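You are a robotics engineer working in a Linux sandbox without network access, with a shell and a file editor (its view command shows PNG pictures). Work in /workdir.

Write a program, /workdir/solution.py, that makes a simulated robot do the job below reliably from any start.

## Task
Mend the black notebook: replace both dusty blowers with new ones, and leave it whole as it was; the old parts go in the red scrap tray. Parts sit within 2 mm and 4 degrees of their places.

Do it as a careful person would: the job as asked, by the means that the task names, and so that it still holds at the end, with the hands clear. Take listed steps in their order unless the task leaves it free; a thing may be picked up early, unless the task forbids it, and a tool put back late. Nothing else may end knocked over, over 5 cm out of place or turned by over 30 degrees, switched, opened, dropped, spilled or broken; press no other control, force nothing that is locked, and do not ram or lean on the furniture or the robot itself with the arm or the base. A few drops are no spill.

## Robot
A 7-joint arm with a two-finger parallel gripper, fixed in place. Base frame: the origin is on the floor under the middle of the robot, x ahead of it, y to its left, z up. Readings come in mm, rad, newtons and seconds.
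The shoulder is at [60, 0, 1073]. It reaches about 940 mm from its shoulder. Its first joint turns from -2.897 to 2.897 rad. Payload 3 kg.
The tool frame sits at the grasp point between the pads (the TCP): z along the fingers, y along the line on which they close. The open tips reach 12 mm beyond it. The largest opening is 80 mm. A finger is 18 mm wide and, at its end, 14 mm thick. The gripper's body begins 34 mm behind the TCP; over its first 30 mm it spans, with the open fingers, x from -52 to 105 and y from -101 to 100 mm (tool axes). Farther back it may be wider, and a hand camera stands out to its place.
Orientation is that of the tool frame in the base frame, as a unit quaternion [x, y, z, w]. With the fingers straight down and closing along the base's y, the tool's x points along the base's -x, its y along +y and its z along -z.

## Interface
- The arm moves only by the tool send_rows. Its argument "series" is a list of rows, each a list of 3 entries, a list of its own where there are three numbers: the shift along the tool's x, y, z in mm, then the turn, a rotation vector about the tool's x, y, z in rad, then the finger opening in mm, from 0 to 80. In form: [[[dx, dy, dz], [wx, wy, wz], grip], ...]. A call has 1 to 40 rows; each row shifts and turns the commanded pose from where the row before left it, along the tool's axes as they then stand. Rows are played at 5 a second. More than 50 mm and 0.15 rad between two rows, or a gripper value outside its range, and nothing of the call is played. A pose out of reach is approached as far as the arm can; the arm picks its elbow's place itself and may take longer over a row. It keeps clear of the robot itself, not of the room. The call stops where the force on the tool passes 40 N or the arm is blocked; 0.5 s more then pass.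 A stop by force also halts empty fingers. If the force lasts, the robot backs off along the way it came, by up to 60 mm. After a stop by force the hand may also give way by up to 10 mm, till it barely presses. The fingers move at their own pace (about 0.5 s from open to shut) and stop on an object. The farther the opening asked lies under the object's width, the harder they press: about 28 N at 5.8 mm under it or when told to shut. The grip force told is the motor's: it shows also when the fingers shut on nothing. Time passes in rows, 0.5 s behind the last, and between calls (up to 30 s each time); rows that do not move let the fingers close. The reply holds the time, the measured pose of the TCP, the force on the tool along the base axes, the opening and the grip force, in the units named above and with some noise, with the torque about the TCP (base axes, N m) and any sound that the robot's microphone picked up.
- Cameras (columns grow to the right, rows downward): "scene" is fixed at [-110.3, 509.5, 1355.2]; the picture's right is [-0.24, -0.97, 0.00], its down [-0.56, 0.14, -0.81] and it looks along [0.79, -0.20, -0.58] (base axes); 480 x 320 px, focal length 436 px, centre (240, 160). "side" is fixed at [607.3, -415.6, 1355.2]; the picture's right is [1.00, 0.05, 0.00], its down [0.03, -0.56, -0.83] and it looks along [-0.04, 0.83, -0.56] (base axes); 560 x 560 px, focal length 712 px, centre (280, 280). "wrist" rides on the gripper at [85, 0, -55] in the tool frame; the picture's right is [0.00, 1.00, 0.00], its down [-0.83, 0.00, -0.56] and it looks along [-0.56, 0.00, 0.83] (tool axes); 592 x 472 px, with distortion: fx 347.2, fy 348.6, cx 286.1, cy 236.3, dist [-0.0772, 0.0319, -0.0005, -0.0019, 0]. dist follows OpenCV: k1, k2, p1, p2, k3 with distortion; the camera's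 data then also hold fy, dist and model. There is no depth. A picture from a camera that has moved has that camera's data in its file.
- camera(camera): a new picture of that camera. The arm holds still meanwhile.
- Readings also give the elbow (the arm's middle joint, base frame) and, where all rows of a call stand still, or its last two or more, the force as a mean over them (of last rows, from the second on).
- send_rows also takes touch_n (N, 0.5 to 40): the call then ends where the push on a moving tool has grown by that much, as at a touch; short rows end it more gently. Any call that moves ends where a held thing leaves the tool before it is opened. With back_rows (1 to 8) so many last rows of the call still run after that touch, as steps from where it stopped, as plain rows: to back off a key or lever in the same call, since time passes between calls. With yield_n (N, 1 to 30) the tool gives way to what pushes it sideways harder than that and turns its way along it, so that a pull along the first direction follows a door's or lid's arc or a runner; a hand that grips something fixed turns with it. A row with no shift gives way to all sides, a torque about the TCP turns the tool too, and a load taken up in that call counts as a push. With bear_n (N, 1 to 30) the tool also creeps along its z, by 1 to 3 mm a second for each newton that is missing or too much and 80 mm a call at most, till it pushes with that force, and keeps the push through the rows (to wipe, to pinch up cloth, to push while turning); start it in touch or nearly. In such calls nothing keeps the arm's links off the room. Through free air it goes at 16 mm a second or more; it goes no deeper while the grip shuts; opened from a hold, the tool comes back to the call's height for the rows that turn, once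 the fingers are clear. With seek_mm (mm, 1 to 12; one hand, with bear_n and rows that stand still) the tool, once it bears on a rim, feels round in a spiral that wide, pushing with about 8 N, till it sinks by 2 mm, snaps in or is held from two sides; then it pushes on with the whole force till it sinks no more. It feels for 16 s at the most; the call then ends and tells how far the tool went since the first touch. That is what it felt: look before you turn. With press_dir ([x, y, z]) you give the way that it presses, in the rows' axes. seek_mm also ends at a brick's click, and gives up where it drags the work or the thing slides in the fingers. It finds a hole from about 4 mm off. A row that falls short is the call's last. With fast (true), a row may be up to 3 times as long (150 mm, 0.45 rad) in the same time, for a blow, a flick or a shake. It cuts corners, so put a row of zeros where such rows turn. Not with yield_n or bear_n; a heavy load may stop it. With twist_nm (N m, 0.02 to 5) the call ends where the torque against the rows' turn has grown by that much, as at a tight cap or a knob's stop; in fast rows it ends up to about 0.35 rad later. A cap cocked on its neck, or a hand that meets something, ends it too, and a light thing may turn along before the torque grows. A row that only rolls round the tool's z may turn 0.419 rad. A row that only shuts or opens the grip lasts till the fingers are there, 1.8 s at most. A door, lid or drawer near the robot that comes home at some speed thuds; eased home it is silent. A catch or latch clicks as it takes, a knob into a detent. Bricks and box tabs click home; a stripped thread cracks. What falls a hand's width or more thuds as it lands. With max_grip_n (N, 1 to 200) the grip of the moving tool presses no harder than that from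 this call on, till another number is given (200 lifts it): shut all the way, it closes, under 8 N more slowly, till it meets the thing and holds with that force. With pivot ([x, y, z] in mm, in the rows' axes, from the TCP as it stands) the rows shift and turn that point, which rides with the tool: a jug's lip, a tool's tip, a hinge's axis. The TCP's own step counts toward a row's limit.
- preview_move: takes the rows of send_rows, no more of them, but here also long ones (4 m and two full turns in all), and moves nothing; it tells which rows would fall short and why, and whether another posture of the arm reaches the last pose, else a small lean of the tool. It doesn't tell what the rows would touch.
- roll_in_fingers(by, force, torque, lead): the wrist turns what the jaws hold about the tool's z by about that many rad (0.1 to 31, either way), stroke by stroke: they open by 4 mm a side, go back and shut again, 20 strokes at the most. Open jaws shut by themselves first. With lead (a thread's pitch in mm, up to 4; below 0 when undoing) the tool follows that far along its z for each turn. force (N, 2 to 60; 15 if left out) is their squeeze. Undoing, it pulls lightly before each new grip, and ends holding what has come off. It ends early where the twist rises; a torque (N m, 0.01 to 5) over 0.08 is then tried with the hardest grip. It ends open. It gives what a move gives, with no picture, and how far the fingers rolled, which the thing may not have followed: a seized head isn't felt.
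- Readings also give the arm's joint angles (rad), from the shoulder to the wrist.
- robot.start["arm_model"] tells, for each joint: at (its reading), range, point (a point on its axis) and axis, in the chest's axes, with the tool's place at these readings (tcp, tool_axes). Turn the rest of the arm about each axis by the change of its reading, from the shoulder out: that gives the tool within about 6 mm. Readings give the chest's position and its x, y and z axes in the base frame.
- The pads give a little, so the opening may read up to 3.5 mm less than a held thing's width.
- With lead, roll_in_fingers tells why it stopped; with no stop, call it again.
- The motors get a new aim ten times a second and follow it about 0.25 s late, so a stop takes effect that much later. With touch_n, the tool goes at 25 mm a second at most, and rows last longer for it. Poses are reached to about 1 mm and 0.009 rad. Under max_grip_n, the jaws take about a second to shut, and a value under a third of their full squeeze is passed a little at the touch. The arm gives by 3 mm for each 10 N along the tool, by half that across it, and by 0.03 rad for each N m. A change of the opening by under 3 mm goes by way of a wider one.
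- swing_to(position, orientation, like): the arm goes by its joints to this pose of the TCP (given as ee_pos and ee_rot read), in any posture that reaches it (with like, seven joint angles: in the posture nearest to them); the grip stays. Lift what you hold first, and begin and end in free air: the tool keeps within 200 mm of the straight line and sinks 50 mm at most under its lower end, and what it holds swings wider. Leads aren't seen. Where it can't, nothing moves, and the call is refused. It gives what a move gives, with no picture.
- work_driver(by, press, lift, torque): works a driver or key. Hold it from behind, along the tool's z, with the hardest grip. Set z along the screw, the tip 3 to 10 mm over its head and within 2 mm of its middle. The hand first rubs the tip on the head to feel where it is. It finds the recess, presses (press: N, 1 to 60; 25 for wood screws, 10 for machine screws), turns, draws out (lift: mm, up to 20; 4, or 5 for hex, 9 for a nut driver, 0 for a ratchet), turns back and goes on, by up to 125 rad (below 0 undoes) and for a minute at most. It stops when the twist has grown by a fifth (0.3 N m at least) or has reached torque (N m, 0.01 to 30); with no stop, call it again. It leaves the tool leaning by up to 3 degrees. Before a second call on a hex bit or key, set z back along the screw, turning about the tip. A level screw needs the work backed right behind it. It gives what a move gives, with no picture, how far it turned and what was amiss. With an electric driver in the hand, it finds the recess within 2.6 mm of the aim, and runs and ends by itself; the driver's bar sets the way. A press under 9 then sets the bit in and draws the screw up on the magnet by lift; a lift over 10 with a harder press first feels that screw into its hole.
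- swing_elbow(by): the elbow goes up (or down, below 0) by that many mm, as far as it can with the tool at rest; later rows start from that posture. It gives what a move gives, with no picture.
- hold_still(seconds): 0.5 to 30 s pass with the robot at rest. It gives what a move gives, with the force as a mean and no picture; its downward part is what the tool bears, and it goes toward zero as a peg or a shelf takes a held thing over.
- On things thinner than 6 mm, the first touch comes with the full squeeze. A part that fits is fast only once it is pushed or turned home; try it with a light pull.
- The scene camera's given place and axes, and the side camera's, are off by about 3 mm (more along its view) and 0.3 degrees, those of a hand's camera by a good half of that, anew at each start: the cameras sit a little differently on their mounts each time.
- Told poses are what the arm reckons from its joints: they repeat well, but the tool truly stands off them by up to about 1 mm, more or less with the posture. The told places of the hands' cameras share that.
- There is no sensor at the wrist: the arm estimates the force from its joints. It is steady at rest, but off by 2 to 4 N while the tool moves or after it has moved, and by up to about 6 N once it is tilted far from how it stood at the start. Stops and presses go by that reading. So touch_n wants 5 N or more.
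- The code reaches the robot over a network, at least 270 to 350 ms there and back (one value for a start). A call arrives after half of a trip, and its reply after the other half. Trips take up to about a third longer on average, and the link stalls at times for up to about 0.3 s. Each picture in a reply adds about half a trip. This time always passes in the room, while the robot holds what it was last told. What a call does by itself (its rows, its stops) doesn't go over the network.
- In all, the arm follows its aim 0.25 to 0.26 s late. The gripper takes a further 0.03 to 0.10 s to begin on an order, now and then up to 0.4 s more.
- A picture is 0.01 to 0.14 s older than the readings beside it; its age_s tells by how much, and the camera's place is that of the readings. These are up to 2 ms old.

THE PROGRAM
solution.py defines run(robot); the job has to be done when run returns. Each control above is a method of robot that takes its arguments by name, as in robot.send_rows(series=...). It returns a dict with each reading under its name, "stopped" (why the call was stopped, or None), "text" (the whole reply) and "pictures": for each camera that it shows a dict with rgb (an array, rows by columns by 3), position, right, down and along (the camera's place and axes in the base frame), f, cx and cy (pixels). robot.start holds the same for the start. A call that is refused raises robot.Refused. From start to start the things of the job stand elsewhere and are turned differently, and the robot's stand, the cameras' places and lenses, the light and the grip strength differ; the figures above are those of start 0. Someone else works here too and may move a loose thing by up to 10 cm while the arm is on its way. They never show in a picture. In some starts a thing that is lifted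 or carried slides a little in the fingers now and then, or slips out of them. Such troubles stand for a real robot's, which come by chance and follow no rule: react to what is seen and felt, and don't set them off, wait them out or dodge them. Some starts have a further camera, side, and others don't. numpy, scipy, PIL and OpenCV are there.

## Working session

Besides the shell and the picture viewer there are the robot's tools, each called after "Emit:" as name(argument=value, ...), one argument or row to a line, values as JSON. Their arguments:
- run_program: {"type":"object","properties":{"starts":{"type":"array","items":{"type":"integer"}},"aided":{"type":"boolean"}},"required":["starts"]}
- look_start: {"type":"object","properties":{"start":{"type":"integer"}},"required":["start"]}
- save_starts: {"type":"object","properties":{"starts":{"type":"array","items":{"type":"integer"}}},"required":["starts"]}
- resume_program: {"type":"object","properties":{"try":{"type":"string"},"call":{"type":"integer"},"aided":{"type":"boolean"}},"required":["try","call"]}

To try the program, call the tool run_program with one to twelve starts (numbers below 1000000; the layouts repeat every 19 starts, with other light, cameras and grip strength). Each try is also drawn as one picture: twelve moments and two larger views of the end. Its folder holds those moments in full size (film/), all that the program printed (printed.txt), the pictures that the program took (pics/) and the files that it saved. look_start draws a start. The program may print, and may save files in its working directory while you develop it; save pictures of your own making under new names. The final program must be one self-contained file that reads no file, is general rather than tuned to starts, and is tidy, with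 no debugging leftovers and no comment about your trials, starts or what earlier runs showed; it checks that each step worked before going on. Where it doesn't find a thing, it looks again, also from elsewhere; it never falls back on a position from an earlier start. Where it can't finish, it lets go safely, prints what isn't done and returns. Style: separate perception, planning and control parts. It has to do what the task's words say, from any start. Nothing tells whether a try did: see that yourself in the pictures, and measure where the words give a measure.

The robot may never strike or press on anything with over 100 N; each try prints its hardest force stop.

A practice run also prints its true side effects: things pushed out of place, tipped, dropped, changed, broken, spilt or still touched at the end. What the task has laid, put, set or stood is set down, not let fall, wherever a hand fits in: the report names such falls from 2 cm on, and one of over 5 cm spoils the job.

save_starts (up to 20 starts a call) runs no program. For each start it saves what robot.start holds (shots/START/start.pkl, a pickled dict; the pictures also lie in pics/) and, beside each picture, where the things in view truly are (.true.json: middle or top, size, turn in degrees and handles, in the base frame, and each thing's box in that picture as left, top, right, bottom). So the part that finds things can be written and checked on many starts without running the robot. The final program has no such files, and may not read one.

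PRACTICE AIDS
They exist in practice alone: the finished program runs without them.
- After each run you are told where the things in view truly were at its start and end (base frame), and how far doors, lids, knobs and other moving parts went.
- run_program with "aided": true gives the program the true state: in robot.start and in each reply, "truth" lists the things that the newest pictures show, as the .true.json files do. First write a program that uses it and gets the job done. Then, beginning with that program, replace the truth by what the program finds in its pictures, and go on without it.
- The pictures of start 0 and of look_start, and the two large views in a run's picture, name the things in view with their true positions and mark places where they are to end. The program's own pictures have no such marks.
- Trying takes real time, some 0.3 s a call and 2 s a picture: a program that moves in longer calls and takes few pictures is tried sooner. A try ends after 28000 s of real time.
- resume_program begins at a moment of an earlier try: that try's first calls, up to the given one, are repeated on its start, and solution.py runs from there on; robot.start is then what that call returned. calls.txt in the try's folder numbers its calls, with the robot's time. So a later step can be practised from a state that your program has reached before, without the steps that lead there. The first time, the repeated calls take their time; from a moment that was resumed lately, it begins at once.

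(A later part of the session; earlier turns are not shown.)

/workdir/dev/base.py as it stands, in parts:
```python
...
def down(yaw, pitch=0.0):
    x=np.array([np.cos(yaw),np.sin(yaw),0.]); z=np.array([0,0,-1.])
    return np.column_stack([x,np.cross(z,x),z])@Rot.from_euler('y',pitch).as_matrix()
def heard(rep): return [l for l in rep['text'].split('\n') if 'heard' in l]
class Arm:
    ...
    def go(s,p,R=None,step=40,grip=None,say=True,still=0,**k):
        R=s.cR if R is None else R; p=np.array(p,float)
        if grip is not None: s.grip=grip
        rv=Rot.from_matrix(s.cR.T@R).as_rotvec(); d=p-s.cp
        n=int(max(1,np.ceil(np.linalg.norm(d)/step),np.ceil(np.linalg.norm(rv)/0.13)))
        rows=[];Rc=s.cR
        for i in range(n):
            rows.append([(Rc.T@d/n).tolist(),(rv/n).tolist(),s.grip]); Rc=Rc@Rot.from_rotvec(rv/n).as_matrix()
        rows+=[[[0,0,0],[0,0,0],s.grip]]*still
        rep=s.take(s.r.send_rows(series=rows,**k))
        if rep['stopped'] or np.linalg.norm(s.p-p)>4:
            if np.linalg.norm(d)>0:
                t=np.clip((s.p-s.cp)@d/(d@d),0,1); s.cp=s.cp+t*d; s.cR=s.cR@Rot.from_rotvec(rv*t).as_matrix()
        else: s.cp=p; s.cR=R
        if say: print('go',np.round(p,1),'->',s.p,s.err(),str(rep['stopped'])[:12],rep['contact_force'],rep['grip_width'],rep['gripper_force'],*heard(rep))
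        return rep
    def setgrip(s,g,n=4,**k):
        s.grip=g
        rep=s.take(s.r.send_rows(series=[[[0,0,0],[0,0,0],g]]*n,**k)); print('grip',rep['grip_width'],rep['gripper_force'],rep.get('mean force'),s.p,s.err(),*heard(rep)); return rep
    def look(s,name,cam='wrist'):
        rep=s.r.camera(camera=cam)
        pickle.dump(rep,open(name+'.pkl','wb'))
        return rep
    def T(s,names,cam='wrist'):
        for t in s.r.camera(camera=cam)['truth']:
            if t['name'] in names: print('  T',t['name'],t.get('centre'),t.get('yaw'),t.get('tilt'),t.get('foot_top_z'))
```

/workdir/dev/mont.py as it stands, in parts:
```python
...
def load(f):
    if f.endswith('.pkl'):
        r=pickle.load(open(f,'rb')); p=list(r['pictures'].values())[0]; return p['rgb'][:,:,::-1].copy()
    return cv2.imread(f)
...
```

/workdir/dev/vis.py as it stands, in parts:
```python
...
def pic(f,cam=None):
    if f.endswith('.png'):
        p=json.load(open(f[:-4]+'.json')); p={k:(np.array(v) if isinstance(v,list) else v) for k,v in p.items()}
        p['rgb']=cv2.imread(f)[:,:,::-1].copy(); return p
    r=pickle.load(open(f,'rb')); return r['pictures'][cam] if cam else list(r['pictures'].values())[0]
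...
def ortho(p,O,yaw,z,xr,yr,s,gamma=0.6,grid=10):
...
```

View /tmp/b.png

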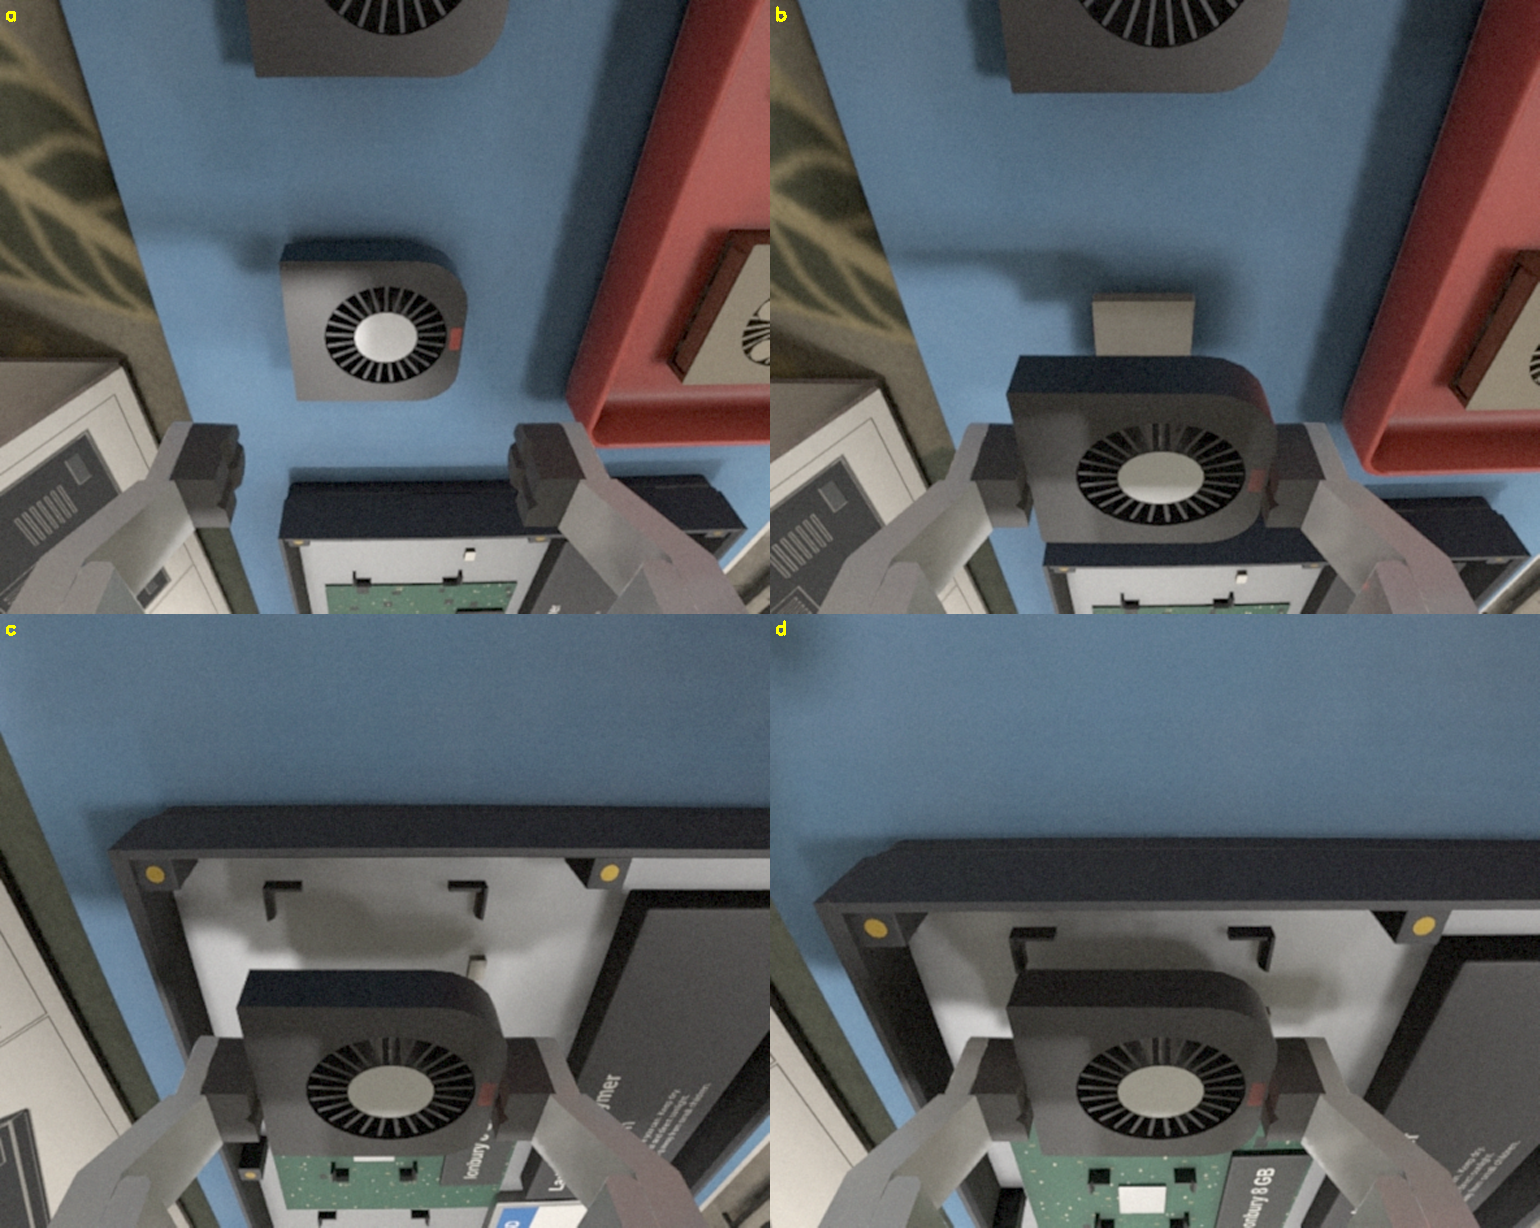

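```bash
cd /workdir; cat > dev/e5.py <<'EOF'
def run(robot):
    a=Arm(robot)
    O=np.array([180,545,0.])
    W=lambda x,y,z:O+[x,y,z]
    H=down(0); S=down(-np.pi/2)
    def test(name,x,y,z,offs):
        for dx,dy,da in offs:
            print(name,'offset',dx,dy,da)
            R=down(da)
            a.go(W(x+dx,y+dy,z+8),R,say=False)
            a.go(W(x+dx,y+dy,z-5),step=2,touch_n=7)
            a.go(a.cp+[0,0,-4],step=1,still=2)
            a.go(a.cp+[0,0,3],step=1,say=False)
            a.go(W(x+dx,y+dy,z+8),step=2)
    a.go(W(240,60,820),H,grip=66)
    a.go(W(240,60,756),step=10); a.setgrip(0); a.go(W(240,60,790),step=10)
    a.go(W(98,42,790))
    test('blower',98,42,761,[(0,0,0),(1,0,0),(2,0,0),(3,0,0),(-1,0,0),(-2,0,0),(0,1,0),(0,2,0),(0,-1,0),(0,-2,0),(0,-3,0),(0,0,.03),(0,0,-.06)])
    a.go(W(98,42,770),H); a.go(W(98,42,755),step=2,touch_n=7); a.go(a.cp+[0,0,-4],step=1,still=2);a.go(a.cp+[0,0,3.5],step=1); a.setgrip(63); a.go(W(98,42,810)); a.T(['new blower']); a.look('a')
EOF
cat > dev/e6.py <<'EOF'
def run(robot):
    a=Arm(robot)
    O=np.array([180,545,0.])
    W=lambda x,y,z:O+[x,y,z]
    H=down(0); S=down(-np.pi/2)
    def test(name,x,y,z,offs):
        for dx,dy,da in offs:
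            print(name,'offset',dx,dy,da)
            R=down(da)
            a.go(W(x+dx,y+dy,z+8),R,say=False)
            a.go(W(x+dx,y+dy,z-5),step=2,touch_n=7)
            a.go(a.cp+[0,0,-4],step=1,still=2)
            a.go(a.cp+[0,0,3],step=1,say=False)
            a.go(W(x+dx,y+dy,z+8),step=2)
    a.go(W(0,0,900),H,grip=60)
    a.go(W(0,0,790),H);a.go(W(0,0,775),step=5); a.setgrip(0); a.go(W(0,0,783),step=2)
    test('cover',0,0,775,[(0,0,0),(1,0,0),(2,0,0),(3,0,0),(-1,0,0),(-2,0,0),(0,1,0),(0,2,0),(0,-1,0),(0,-2,0),(0,0,.008),(0,0,-.016)])
    a.go(W(0,0,800),H); a.look('a'); a.go(W(-330,-20,800)); a.go(W(-330,-20,745));a.go(W(-330,-20,730),touch_n=6,step=2); a.setgrip(60); a.go(W(-330,-20,830)); a.look('b')
    a.go(W(0,42,830),grip=46); a.go(W(0,42,775)); a.go(W(0,42,762),step=5); a.setgrip(0); a.go(W(0,42,770),step=2)
    test('pipe',0,42,762,[(0,0,0),(1,0,0),(2,0,0),(3,0,0),(-1,0,0),(-2,0,0),(0,1,0),(0,2,0),(0,-1,0),(0,-2,0),(0,0,.02),(0,0,-.04)])
    a.go(W(0,42,795),H); a.look('c')
EOF
cat dev/base.py dev/e5.py > solution.py
```

```text
(no output)
```

Emit:
resume_program(
  try="runs/004_start4",
  call=124,
  aided=true,
)

```text
start 4: the program ran to its end; ended at 299 s after 78 calls; force stops 0; side effects: none; picture: runs/006_start4/film.png
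truly, at the start (base frame, mm): new blower middle [420.0, 605.0, 744.0], turned 0.0 degrees; new blower middle [520.0, 605.0, 744.0], turned 0.0 degrees; bottom cover middle [180.0, 545.0, 765.0], turned 0.0 degrees; scrap top [470.0, 470.0, 738.0], turned 0.0 degrees; red scrap tray middle [470.0, 470.0, 746.0], turned 0.0 degrees; blue work board middle [295.0, 535.0, 729.0], turned 0.0 degrees; black notebook middle [180.0, 548.0, 748.0], turned 0.0 degrees
truly, at the end (base frame, mm): new blower middle [278.0, 587.0, 752.0], turned 0.0 degrees; new blower middle [520.0, 605.0, 744.0], turned 0.0 degrees; heat pipe middle [-292.0, 511.0, 731.0], turned 0.0 degrees; bottom cover middle [-151.0, 524.0, 726.0], turned 0.0 degrees; dusty blower middle [425.0, 470.0, 743.0], turned 0.0 degrees; dusty blower middle [514.0, 470.0, 743.0], turned 0.0 degrees; scrap top [470.0, 470.0, 738.0], turned 0.0 degrees; blue work board middle [295.0, 535.0, 729.0], turned 0.0 degrees; black notebook middle [180.0, 546.0, 748.0], turned 0.0 degrees; notebook leaflet middle [180.0, 800.0, 857.0], turned 0.0 degrees; red scrap tray middle [470.0, 470.0, 746.0], turned 0.0 degrees; computer mouse middle [459.0, 804.0, 741.0], turned -4.0 degrees; memory module middle [185.0, 994.0, 916.0], turned 2.0 degrees; laptop lid middle [113.0, 993.0, 899.0], turned to -0.0 degrees (shut 0.0, open 130.0)
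truly, parts that move: laptop lid turns from 0 (shut) to 130 (open) degrees: -0 at the start, -0 to -0 on the way, -0 at the end
 [-0.1  0.   0. ] [-2.  4. -4.] stopped in r [-0.8, 1.2, 2.3] 53.2 20.7 heard: snap
go [278.  586.  755.7] -> [277.9 586.  759.7] [-0.1  0.   0. ] [-2.  4. -4.] None [-2.6, -2.4, 9.9] 53.2 20.6
go [278. 586. 769.] -> [277.6 586.2 765. ] [-0.4  0.2  0. ] [ 0.  4. -2.] None [-0.4, -0.5, 0.3] 53.2 21.1 heard: pop
blower offset 0 -2 0
go [278. 585. 756.] -> [277.8 585.5 759.7] [-0.2  0.5  0. ] [-2.  4. -4.] stopped in r [-1.3, 0.6, 2.1] 53.2 21.1 heard: snap
go [278.  585.  755.7] -> [277.8 585.6 759.7] [-0.2  0.6  0. ] [-2.  4. -4.] None [0.2, -1.3, 9.3] 53.2 20.6
go [278. 585. 769.] -> [277.3 584.4 765.1] [-0.7 -0.6  0. ] [ 0.  4. -2.] None [-0.9, -0.1, 1.0] 53.2 21.3 heard: pop
blower offset 0 -3 0
go [278. 584. 756.] -> [277.7 584.7 759.8] [-0.3  0.7  0. ] [-2.  4. -2.] stopped in r [0.2, 0.4, 2.4] 53.2 21.3 heard: snap
go [278.  584.  755.8] -> [277.6 584.6 759.8] [-0.4  0.6  0. ] [-2.  4. -4.] None [0.3, -0.9, 10.7] 53.2 20.8
go [278. 584. 769.] -> [277.1 584.2 765.7] [-0.9  0.2 -3.3] [ 0.  4. -2.] None [-0.4, 0.4, 0.1] 53.2 20.8 heard: pop
blower offset 0 0 0.03
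go [278. 587. 756.] -> [278.  587.3 764.1] [0.  0.3 0. ] [-0.  4.  2.] stopped in r [-1.5, 0.0, 2.4] 53.2 20.8
go [278.  587.  760.1] -> [277.5 587.1 763.9] [-0.5  0.1  3.8] [8. 4. 4.] None [-2.4, -0.8, 9.0] 53.2 21.5
go [278. 587. 769.] -> [277.7 586.4 768.3] [-0.3 -0.6 -0.7] [-0.  4.  2.] None [-1.3, 0.7, 0.0] 53.2 20.9
blower offset 0 0 -0.06
go [278. 587. 756.] -> [277.8 587.7 764.1] [-0.2  0.7  0. ] [6. 4. 2.] stopped in r [-0.6, 0.8, 1.3] 53.2 21.0
go [278.  587.  760.1] -> [277.6 587.5 764. ] [-0.4  0.5  3.9] [6. 2. 4.] None [-0.9, -1.3, 9.1] 53.2 20.6
go [278. 587. 769.] -> [277.2 586.9 768.4] [-0.8 -0.1 -0.6] [-2.  0.  2.] None [-1.0, 0.0, 0.0] 53.2 20.8
go [278. 587. 770.] -> [277.4 587.  770.1] [-0.6  0.   0.1] [-2.  0. -6.] None [-0.2, 1.0, 0.0] 53.2 20.8
go [278. 587. 755.] -> [277.5 587.2 764.4] [-0.5  0.2  0. ] [-2.  0.  2.] stopped in r [-1.4, -0.6, 1.4] 53.2 21.4
go [278.  587.  760.4] -> [277.7 587.5 763.9] [-0.3  0.5  3.5] [8. 2. 2.] None [-2.5, -0.9, 8.3] 53.2 21.1
go [278.  587.  763.9] -> [277.7 587.1 764.2] [-0.3  0.1  0.3] [-2.  0.  2.] None [-2.2, -0.6, 1.8] 53.2 20.9
grip 63.2 0.1 [-2.26, -0.49, 1.32] [277.7 587.2 764.2] [-0.3  0.2  0.3] [-2.  0.  2.]
go [278. 587. 810.] -> [277.4 587.  809.9] [-0.6  0.  -0.1] [-2.  0.  2.] None [-1.1, -0.1, 0.7] 63.2 0.0
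  T new blower [278.0, 587.0, 752.0] 0.0 4 [745.0, 760.0]
  T new blower [520.0, 605.0, 744.0] 0.0 0 [739.0, 750.0]
```

```bash
cd /workdir; cat dev/base.py dev/e6.py > solution.py
```

```text
(no output)
```

Emit:
run_program(
  starts=[4],
  aided=true,
)

```text
start 4: the program crashed; ended at 7 s after 3 calls; force stops 0; side effects: none; picture: runs/007_start4/film.png
truly, at the start (base frame, mm): new blower middle [420.0, 605.0, 744.0], turned 0.0 degrees; new blower middle [520.0, 605.0, 744.0], turned 0.0 degrees; bottom cover middle [180.0, 545.0, 765.0], turned 0.0 degrees; scrap top [470.0, 470.0, 738.0], turned 0.0 degrees; red scrap tray middle [470.0, 470.0, 746.0], turned 0.0 degrees; blue work board middle [295.0, 535.0, 729.0], turned 0.0 degrees; black notebook middle [180.0, 548.0, 748.0], turned 0.0 degrees
truly, at the end (base frame, mm): new blower middle [420.0, 605.0, 744.0], turned 0.0 degrees; new blower middle [520.0, 605.0, 744.0], turned 0.0 degrees; bottom cover middle [180.0, 545.0, 765.0], turned 0.0 degrees; scrap top [470.0, 470.0, 738.0], turned 0.0 degrees; blue work board middle [295.0, 535.0, 729.0], turned 0.0 degrees; black notebook middle [180.0, 548.0, 748.0], turned 0.0 degrees; red scrap tray middle [470.0, 470.0, 746.0], turned 0.0 degrees; notebook leaflet middle [180.0, 800.0, 857.0], turned 0.0 degrees; computer mouse middle [459.0, 804.0, 741.0], turned -4.0 degrees
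go [180. 545. 900.] -> [294.3 464.1 954.5] [ 0.3  0.3 -0.1] [-3. -3.  7.] None [-0.7, 0.9, 1.6] 59.9 0.0
go [180. 545. 790.] -> [294.5 464.  954.6] [ 0.5  0.2 -0. ] [-1. -4. 10.] None [-0.4, 0.8, 1.7] 59.9 0.0
Traceback (most recent call last):
  File "solution.py", line 58, in run
    a.go(W(0,0,790),H);a.go(W(0,0,775),step=5); a.setgrip(0); a.go(W(0,0,783),step=2)
                       ~~~~^^^^^^^^^^^^^^^^^^^
  File "solution.py", line 26, in go
    rep=s.take(s.r.send_rows(series=rows,**k))
               ~~~~~~~~~~~~~^^^^^^^^^^^^^^^^^
Refused: the rows must be a list of 1 to 40 entries
```

```bash
cd /workdir; for R in runs/006_start4 runs/007_start4; do python3 - $R <<'EOF'
import sys,re
L=open(sys.argv[1]+'/printed.txt').read().split('\n')
for i,l in enumerate(L):
    if 'offset' in l:
        f=lambda s:(re.search(r'-> (\[.*?\]) \[.*?\] (\[.*?\]).*?(\[.*?\])',s).group(1,3),s.split('heard:')[1] if 'heard' in s else '')
        print(l,f(L[i+1])[0][0],f(L[i+1])[1],'|',*f(L[i+2])[0],f(L[i+2])[1],'|',f(L[i+3])[1])
EOF
done
```

```text
blower offset 0 0 0 [277.4 587.1 760.8]  snap | [277.4 587.1 760.6] [-1.9, -4.4, 9.6]  |  pop
blower offset 1 0 0 [277.7 586.8 760.3]  snap | [277.8 587.  760.1] [-4.3, -6.1, 9.7]  |  pop
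blower offset 2 0 0 [279.8 588.  764.2]  | [277.8 587.1 760. ] [-3.8, -0.4, 2.9]  snap | 
blower offset 3 0 0 [280.6 587.7 764.2]  | [281.1 587.5 763.9] [-2.0, -1.3, 8.0]  | 
blower offset -1 0 0 [277.8 586.2 759.9]  snap | [277.8 586.3 759.9] [0.6, -3.6, 7.2]  |  pop
blower offset -2 0 0 [275.5 587.  764.3]  | [275.9 587.5 763.9] [-2.7, -1.2, 8.7]  | 
blower offset 0 1 0 [277.7 588.7 764.1]  | [277.2 587.  760.4] [-1.7, -4.2, 2.6]  | 
blower offset 0 2 0 [277.4 589.7 764.2]  | [277.6 589.3 763.9] [-0.1, -1.2, 9.0]  | 
blower offset 0 -1 0 [277.9 586.  759.7]  snap | [277.9 586.  759.7] [-2.6, -2.4, 9.9]  |  pop
blower offset 0 -2 0 [277.8 585.5 759.7]  snap | [277.8 585.6 759.7] [0.2, -1.3, 9.3]  |  pop
blower offset 0 -3 0 [277.7 584.7 759.8]  snap | [277.6 584.6 759.8] [0.3, -0.9, 10.7]  |  pop
blower offset 0 0 0.03 [278.  587.3 764.1]  | [277.5 587.1 763.9] [-2.4, -0.8, 9.0]  | 
blower offset 0 0 -0.06 [277.8 587.7 764.1]  | [277.6 587.5 764. ] [-0.9, -1.3, 9.1]  | 
```

```bash
cd /workdir; cat >> dev/vis.py <<'EOF'
def truth(i,root='/workdir/shots'):
    T={}
    import glob
    for f in glob.glob(f'{root}/{i}/pics/000_*.true.json'):
        for t in json.load(open(f))['things']: T[(t['name'],str(t.get('centre',t.get('top'))))]=t
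    return list(T.values())
def cover(i):
    t=[t for t in truth(i) if t['name']=='bottom cover'][0]; return np.array(t['centre']),np.radians(t['yaw'])
EOF
python3 - <<'EOF'
import sys; sys.path.insert(0,'/workdir/dev')
from vis import *
ims=[]
for i,c in [(2,'side'),(8,'side'),(9,'scene'),(18,'side'),(10,'side'),(11,'scene')]:
    O,y=cover(i); ims.append(ortho(pic(f'shots/{i}/start.pkl',c),O,y,722,(-950,650),(-330,400),0.6,0.8,50))
cv2.imwrite('/tmp/a.png',np.vstack([np.hstack(ims[k:k+2]) for k in (0,2,4)]))
for i in range(19):
    O,y=cover(i); R=np.array([[np.cos(y),np.sin(y)],[-np.sin(y),np.cos(y)]]); print(i,(R@(np.array([60,0])-O[:2])).round(),end='; ')
EOF
```

```text
0 [ -37. -602.]; 1 [-170. -595.]; 2 [ -80. -435.]; 3 [  13. -453.]; 4 [-120. -545.]; 5 [ -70. -545.]; 6 [  13. -453.]; 7 [-170. -595.]; 8 [ -30. -385.]; 9 [ -80. -435.]; 10 [ -70. -495.]; 11 [-170. -545.]; 12 [ -70. -595.]; 13 [ -70. -495.]; 14 [-137. -453.]; 15 [-120. -545.]; 16 [-120. -645.]; 17 [  13. -553.]; 18 [ -70. -545.]; 
```

View /tmp/a.png

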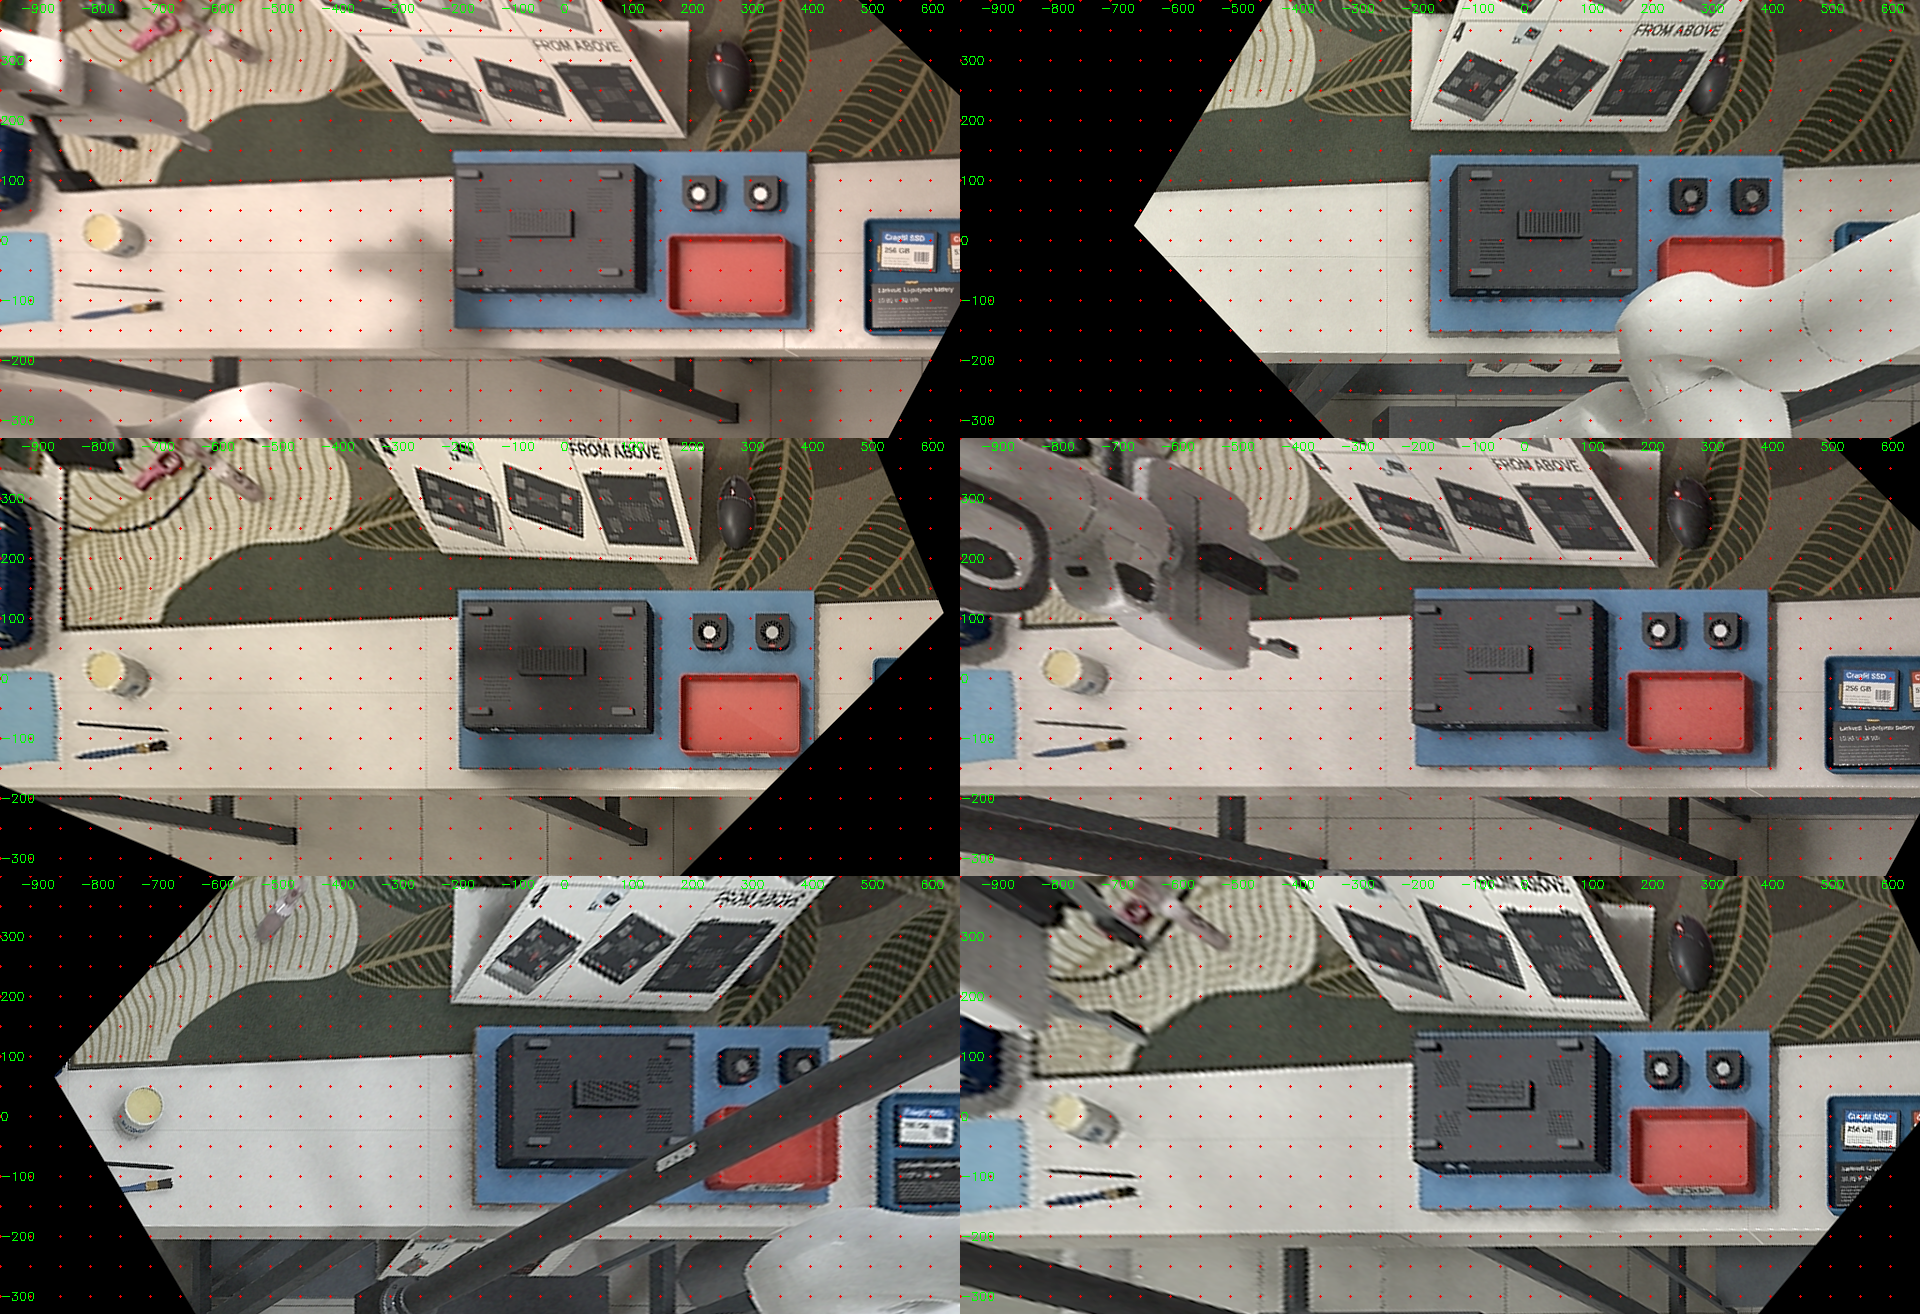

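```bash
cd /workdir; cat > dev/e7.py <<'EOF'
NAMES=['new blower','dusty blower','bottom cover','heat pipe','red scrap tray','black notebook','blue work board']
def run(robot):
    a=Arm(robot)
    def head(R): return np.arctan2(R[1,0],R[0,0])
    def unwrap(h,p):
        az=np.arctan2(p[1],p[0]-60); return az+.785+(h-az-.785)%(2*np.pi)
    def go(p,h=None,**k):
        p=np.array(p,float); h0=unwrap(head(a.cR),a.cp); h1=h0 if h is None else unwrap(h,p)
        k.setdefault('say',False)
        if abs(h1-h0)>2: a.go((a.cp+p)/2,down((h0+h1)/2),**k)
        rep=a.go(p,down(h1),**k)
        if not rep['stopped'] and np.linalg.norm(a.p-p)>6: print('SHORT',p,a.p)
        if heard(rep) and not k['say']: print('   ',*heard(rep))
        if rep['stopped'] and 'as much as was asked' not in rep['stopped']: print('STOP',rep['stopped'])
        return rep
    cnt=[0]; last={}
    def look(tag,cam='wrist'):
        cnt[0]+=1
        rep=a.look('%02d_%s'%(cnt[0],tag),cam)
        s='; '.join('%s %s %d/%d'%(t['name'][:3],np.round(rz(-yaw)@(np.array(t['centre'])-O)).astype(int),t['yaw']-np.degrees(yaw),t['tilt']) for t in rep['truth'] if t['name'] in NAMES)
        print('L',cnt[0],tag,np.round(rz(-yaw)@(a.p-O),1),a.rep['grip_width'],s)
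        return rep['truth']
    rz=lambda t:Rot.from_euler('z',t).as_matrix()
    t=[t for t in robot.start['truth'] if t['name']=='bottom cover'][0]
    O=np.array(t['centre'])*[1,1,0]; yaw=np.radians(t['yaw'])
    W=lambda x,y,z:O+rz(yaw)@[x,y,z]
    def find(tr,name,near):
        c=[t for t in tr if t['name']==name]
        t=min(c,key=lambda t:np.linalg.norm(np.array(t['centre'])[:2]-near[:2]))
        return np.array(t['centre']),np.radians(t['yaw'])
    def pick(name,near,h,off,up,opening,zlook,carry=800):
        go([near[0],near[1],zlook],h,grip=opening)
        for i in range(3):
            c,y=find(look('see_'+name[:3]),name,near)
            p=c+rz(y)@[0,off,up]; hh=y
            if np.linalg.norm(p[:2]-a.cp[:2])<8: break
            go([p[0],p[1],zlook],hh); near=p
        go(p+[0,0,22],hh); look('close_'+name[:3])
        go(p,hh,touch_n=7,step=8); a.setgrip(0); look('grip_'+name[:3])
        go(a.cp+[0,0,8],step=2); go([a.cp[0],a.cp[1],carry],step=15); look('lift_'+name[:3])
    def put(name,p,h,opening,press=0,zlook=830):
        go([p[0],p[1],a.cp[2]],h,step=30); look('carried_'+name[:3]); go(p+[0,0,12]); look('over_'+name[:3])
        go(p-[0,0,8],touch_n=7,step=3,say=True)
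        if press:
            z=a.cp.copy(); a.go(z-[0,0,3.5],step=1,still=2); a.go(z,step=2,say=False)
        a.setgrip(opening); go([a.cp[0],a.cp[1],zlook],step=20); look('put_'+name[:3])
    S=yaw-np.pi/2
    go(W(60,-20,980),S); look('over')
    go(W(-400,-30,980),S); look('table')
    go(W(0,-20,900),S); look('nbS')
    pick('bottom cover',W(0,0,0),yaw,0,10,60,880)
    put('bottom cover',W(-440,-45,736),yaw,60,zlook=880)
    go(W(0,0,880),S,grip=80); look('inS'); go(W(-20,10,870),yaw); look('inH')
    pick('heat pipe',W(0,42,0),yaw,-14,11,46,840)
    go(W(-245,-45,800),yaw)
    put('heat pipe',W(-245,-45,737),S,46,zlook=850)
    for sx in (-1,1):
        pick('dusty blower',W(98*sx,42,0),yaw,0,11,63,810)
        go(W(290,-75,860),yaw); c,y=find(look('tray'),'red scrap tray',W(290,-75,0))
        put('dusty blower',c+rz(y)@[45*sx*np.sign(np.cos(y-yaw)),0,9],yaw,63)
    for sx in (-1,1):
        near=W(290+50*sx,60,0)
        if np.hypot(near[0]-60,near[1])>785: continue
        pick('new blower',near,yaw,0,12,66,810)
        c,y=find(look('nb','scene') if 0 else robot.camera(camera='wrist')['truth']+[dict(name='black notebook',centre=W(0,3,0)+[0,0,0],yaw=np.degrees(yaw))],'black notebook',W(0,3,0))
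        put('new blower',W(98*sx,42,761),yaw,63,1,810)
    pick('heat pipe',W(-235,-45,0),S,-14,11,46,840)
    go(a.cp,yaw)
    put('heat pipe',W(0,42,762),yaw,46,1,840)
    pick('bottom cover',W(-440,-45,0),yaw,0,10,60,880)
    put('bottom cover',W(0,0,775),yaw,60,1,880)
    go(W(60,-20,980),S,grip=80); look('end')
EOF
sed -i "s/np.linalg.norm(s.p-p)>4/np.linalg.norm(s.p-p)>8/" dev/base.py
cat dev/base.py dev/e7.py > solution.py
```

```text
(no output)
```

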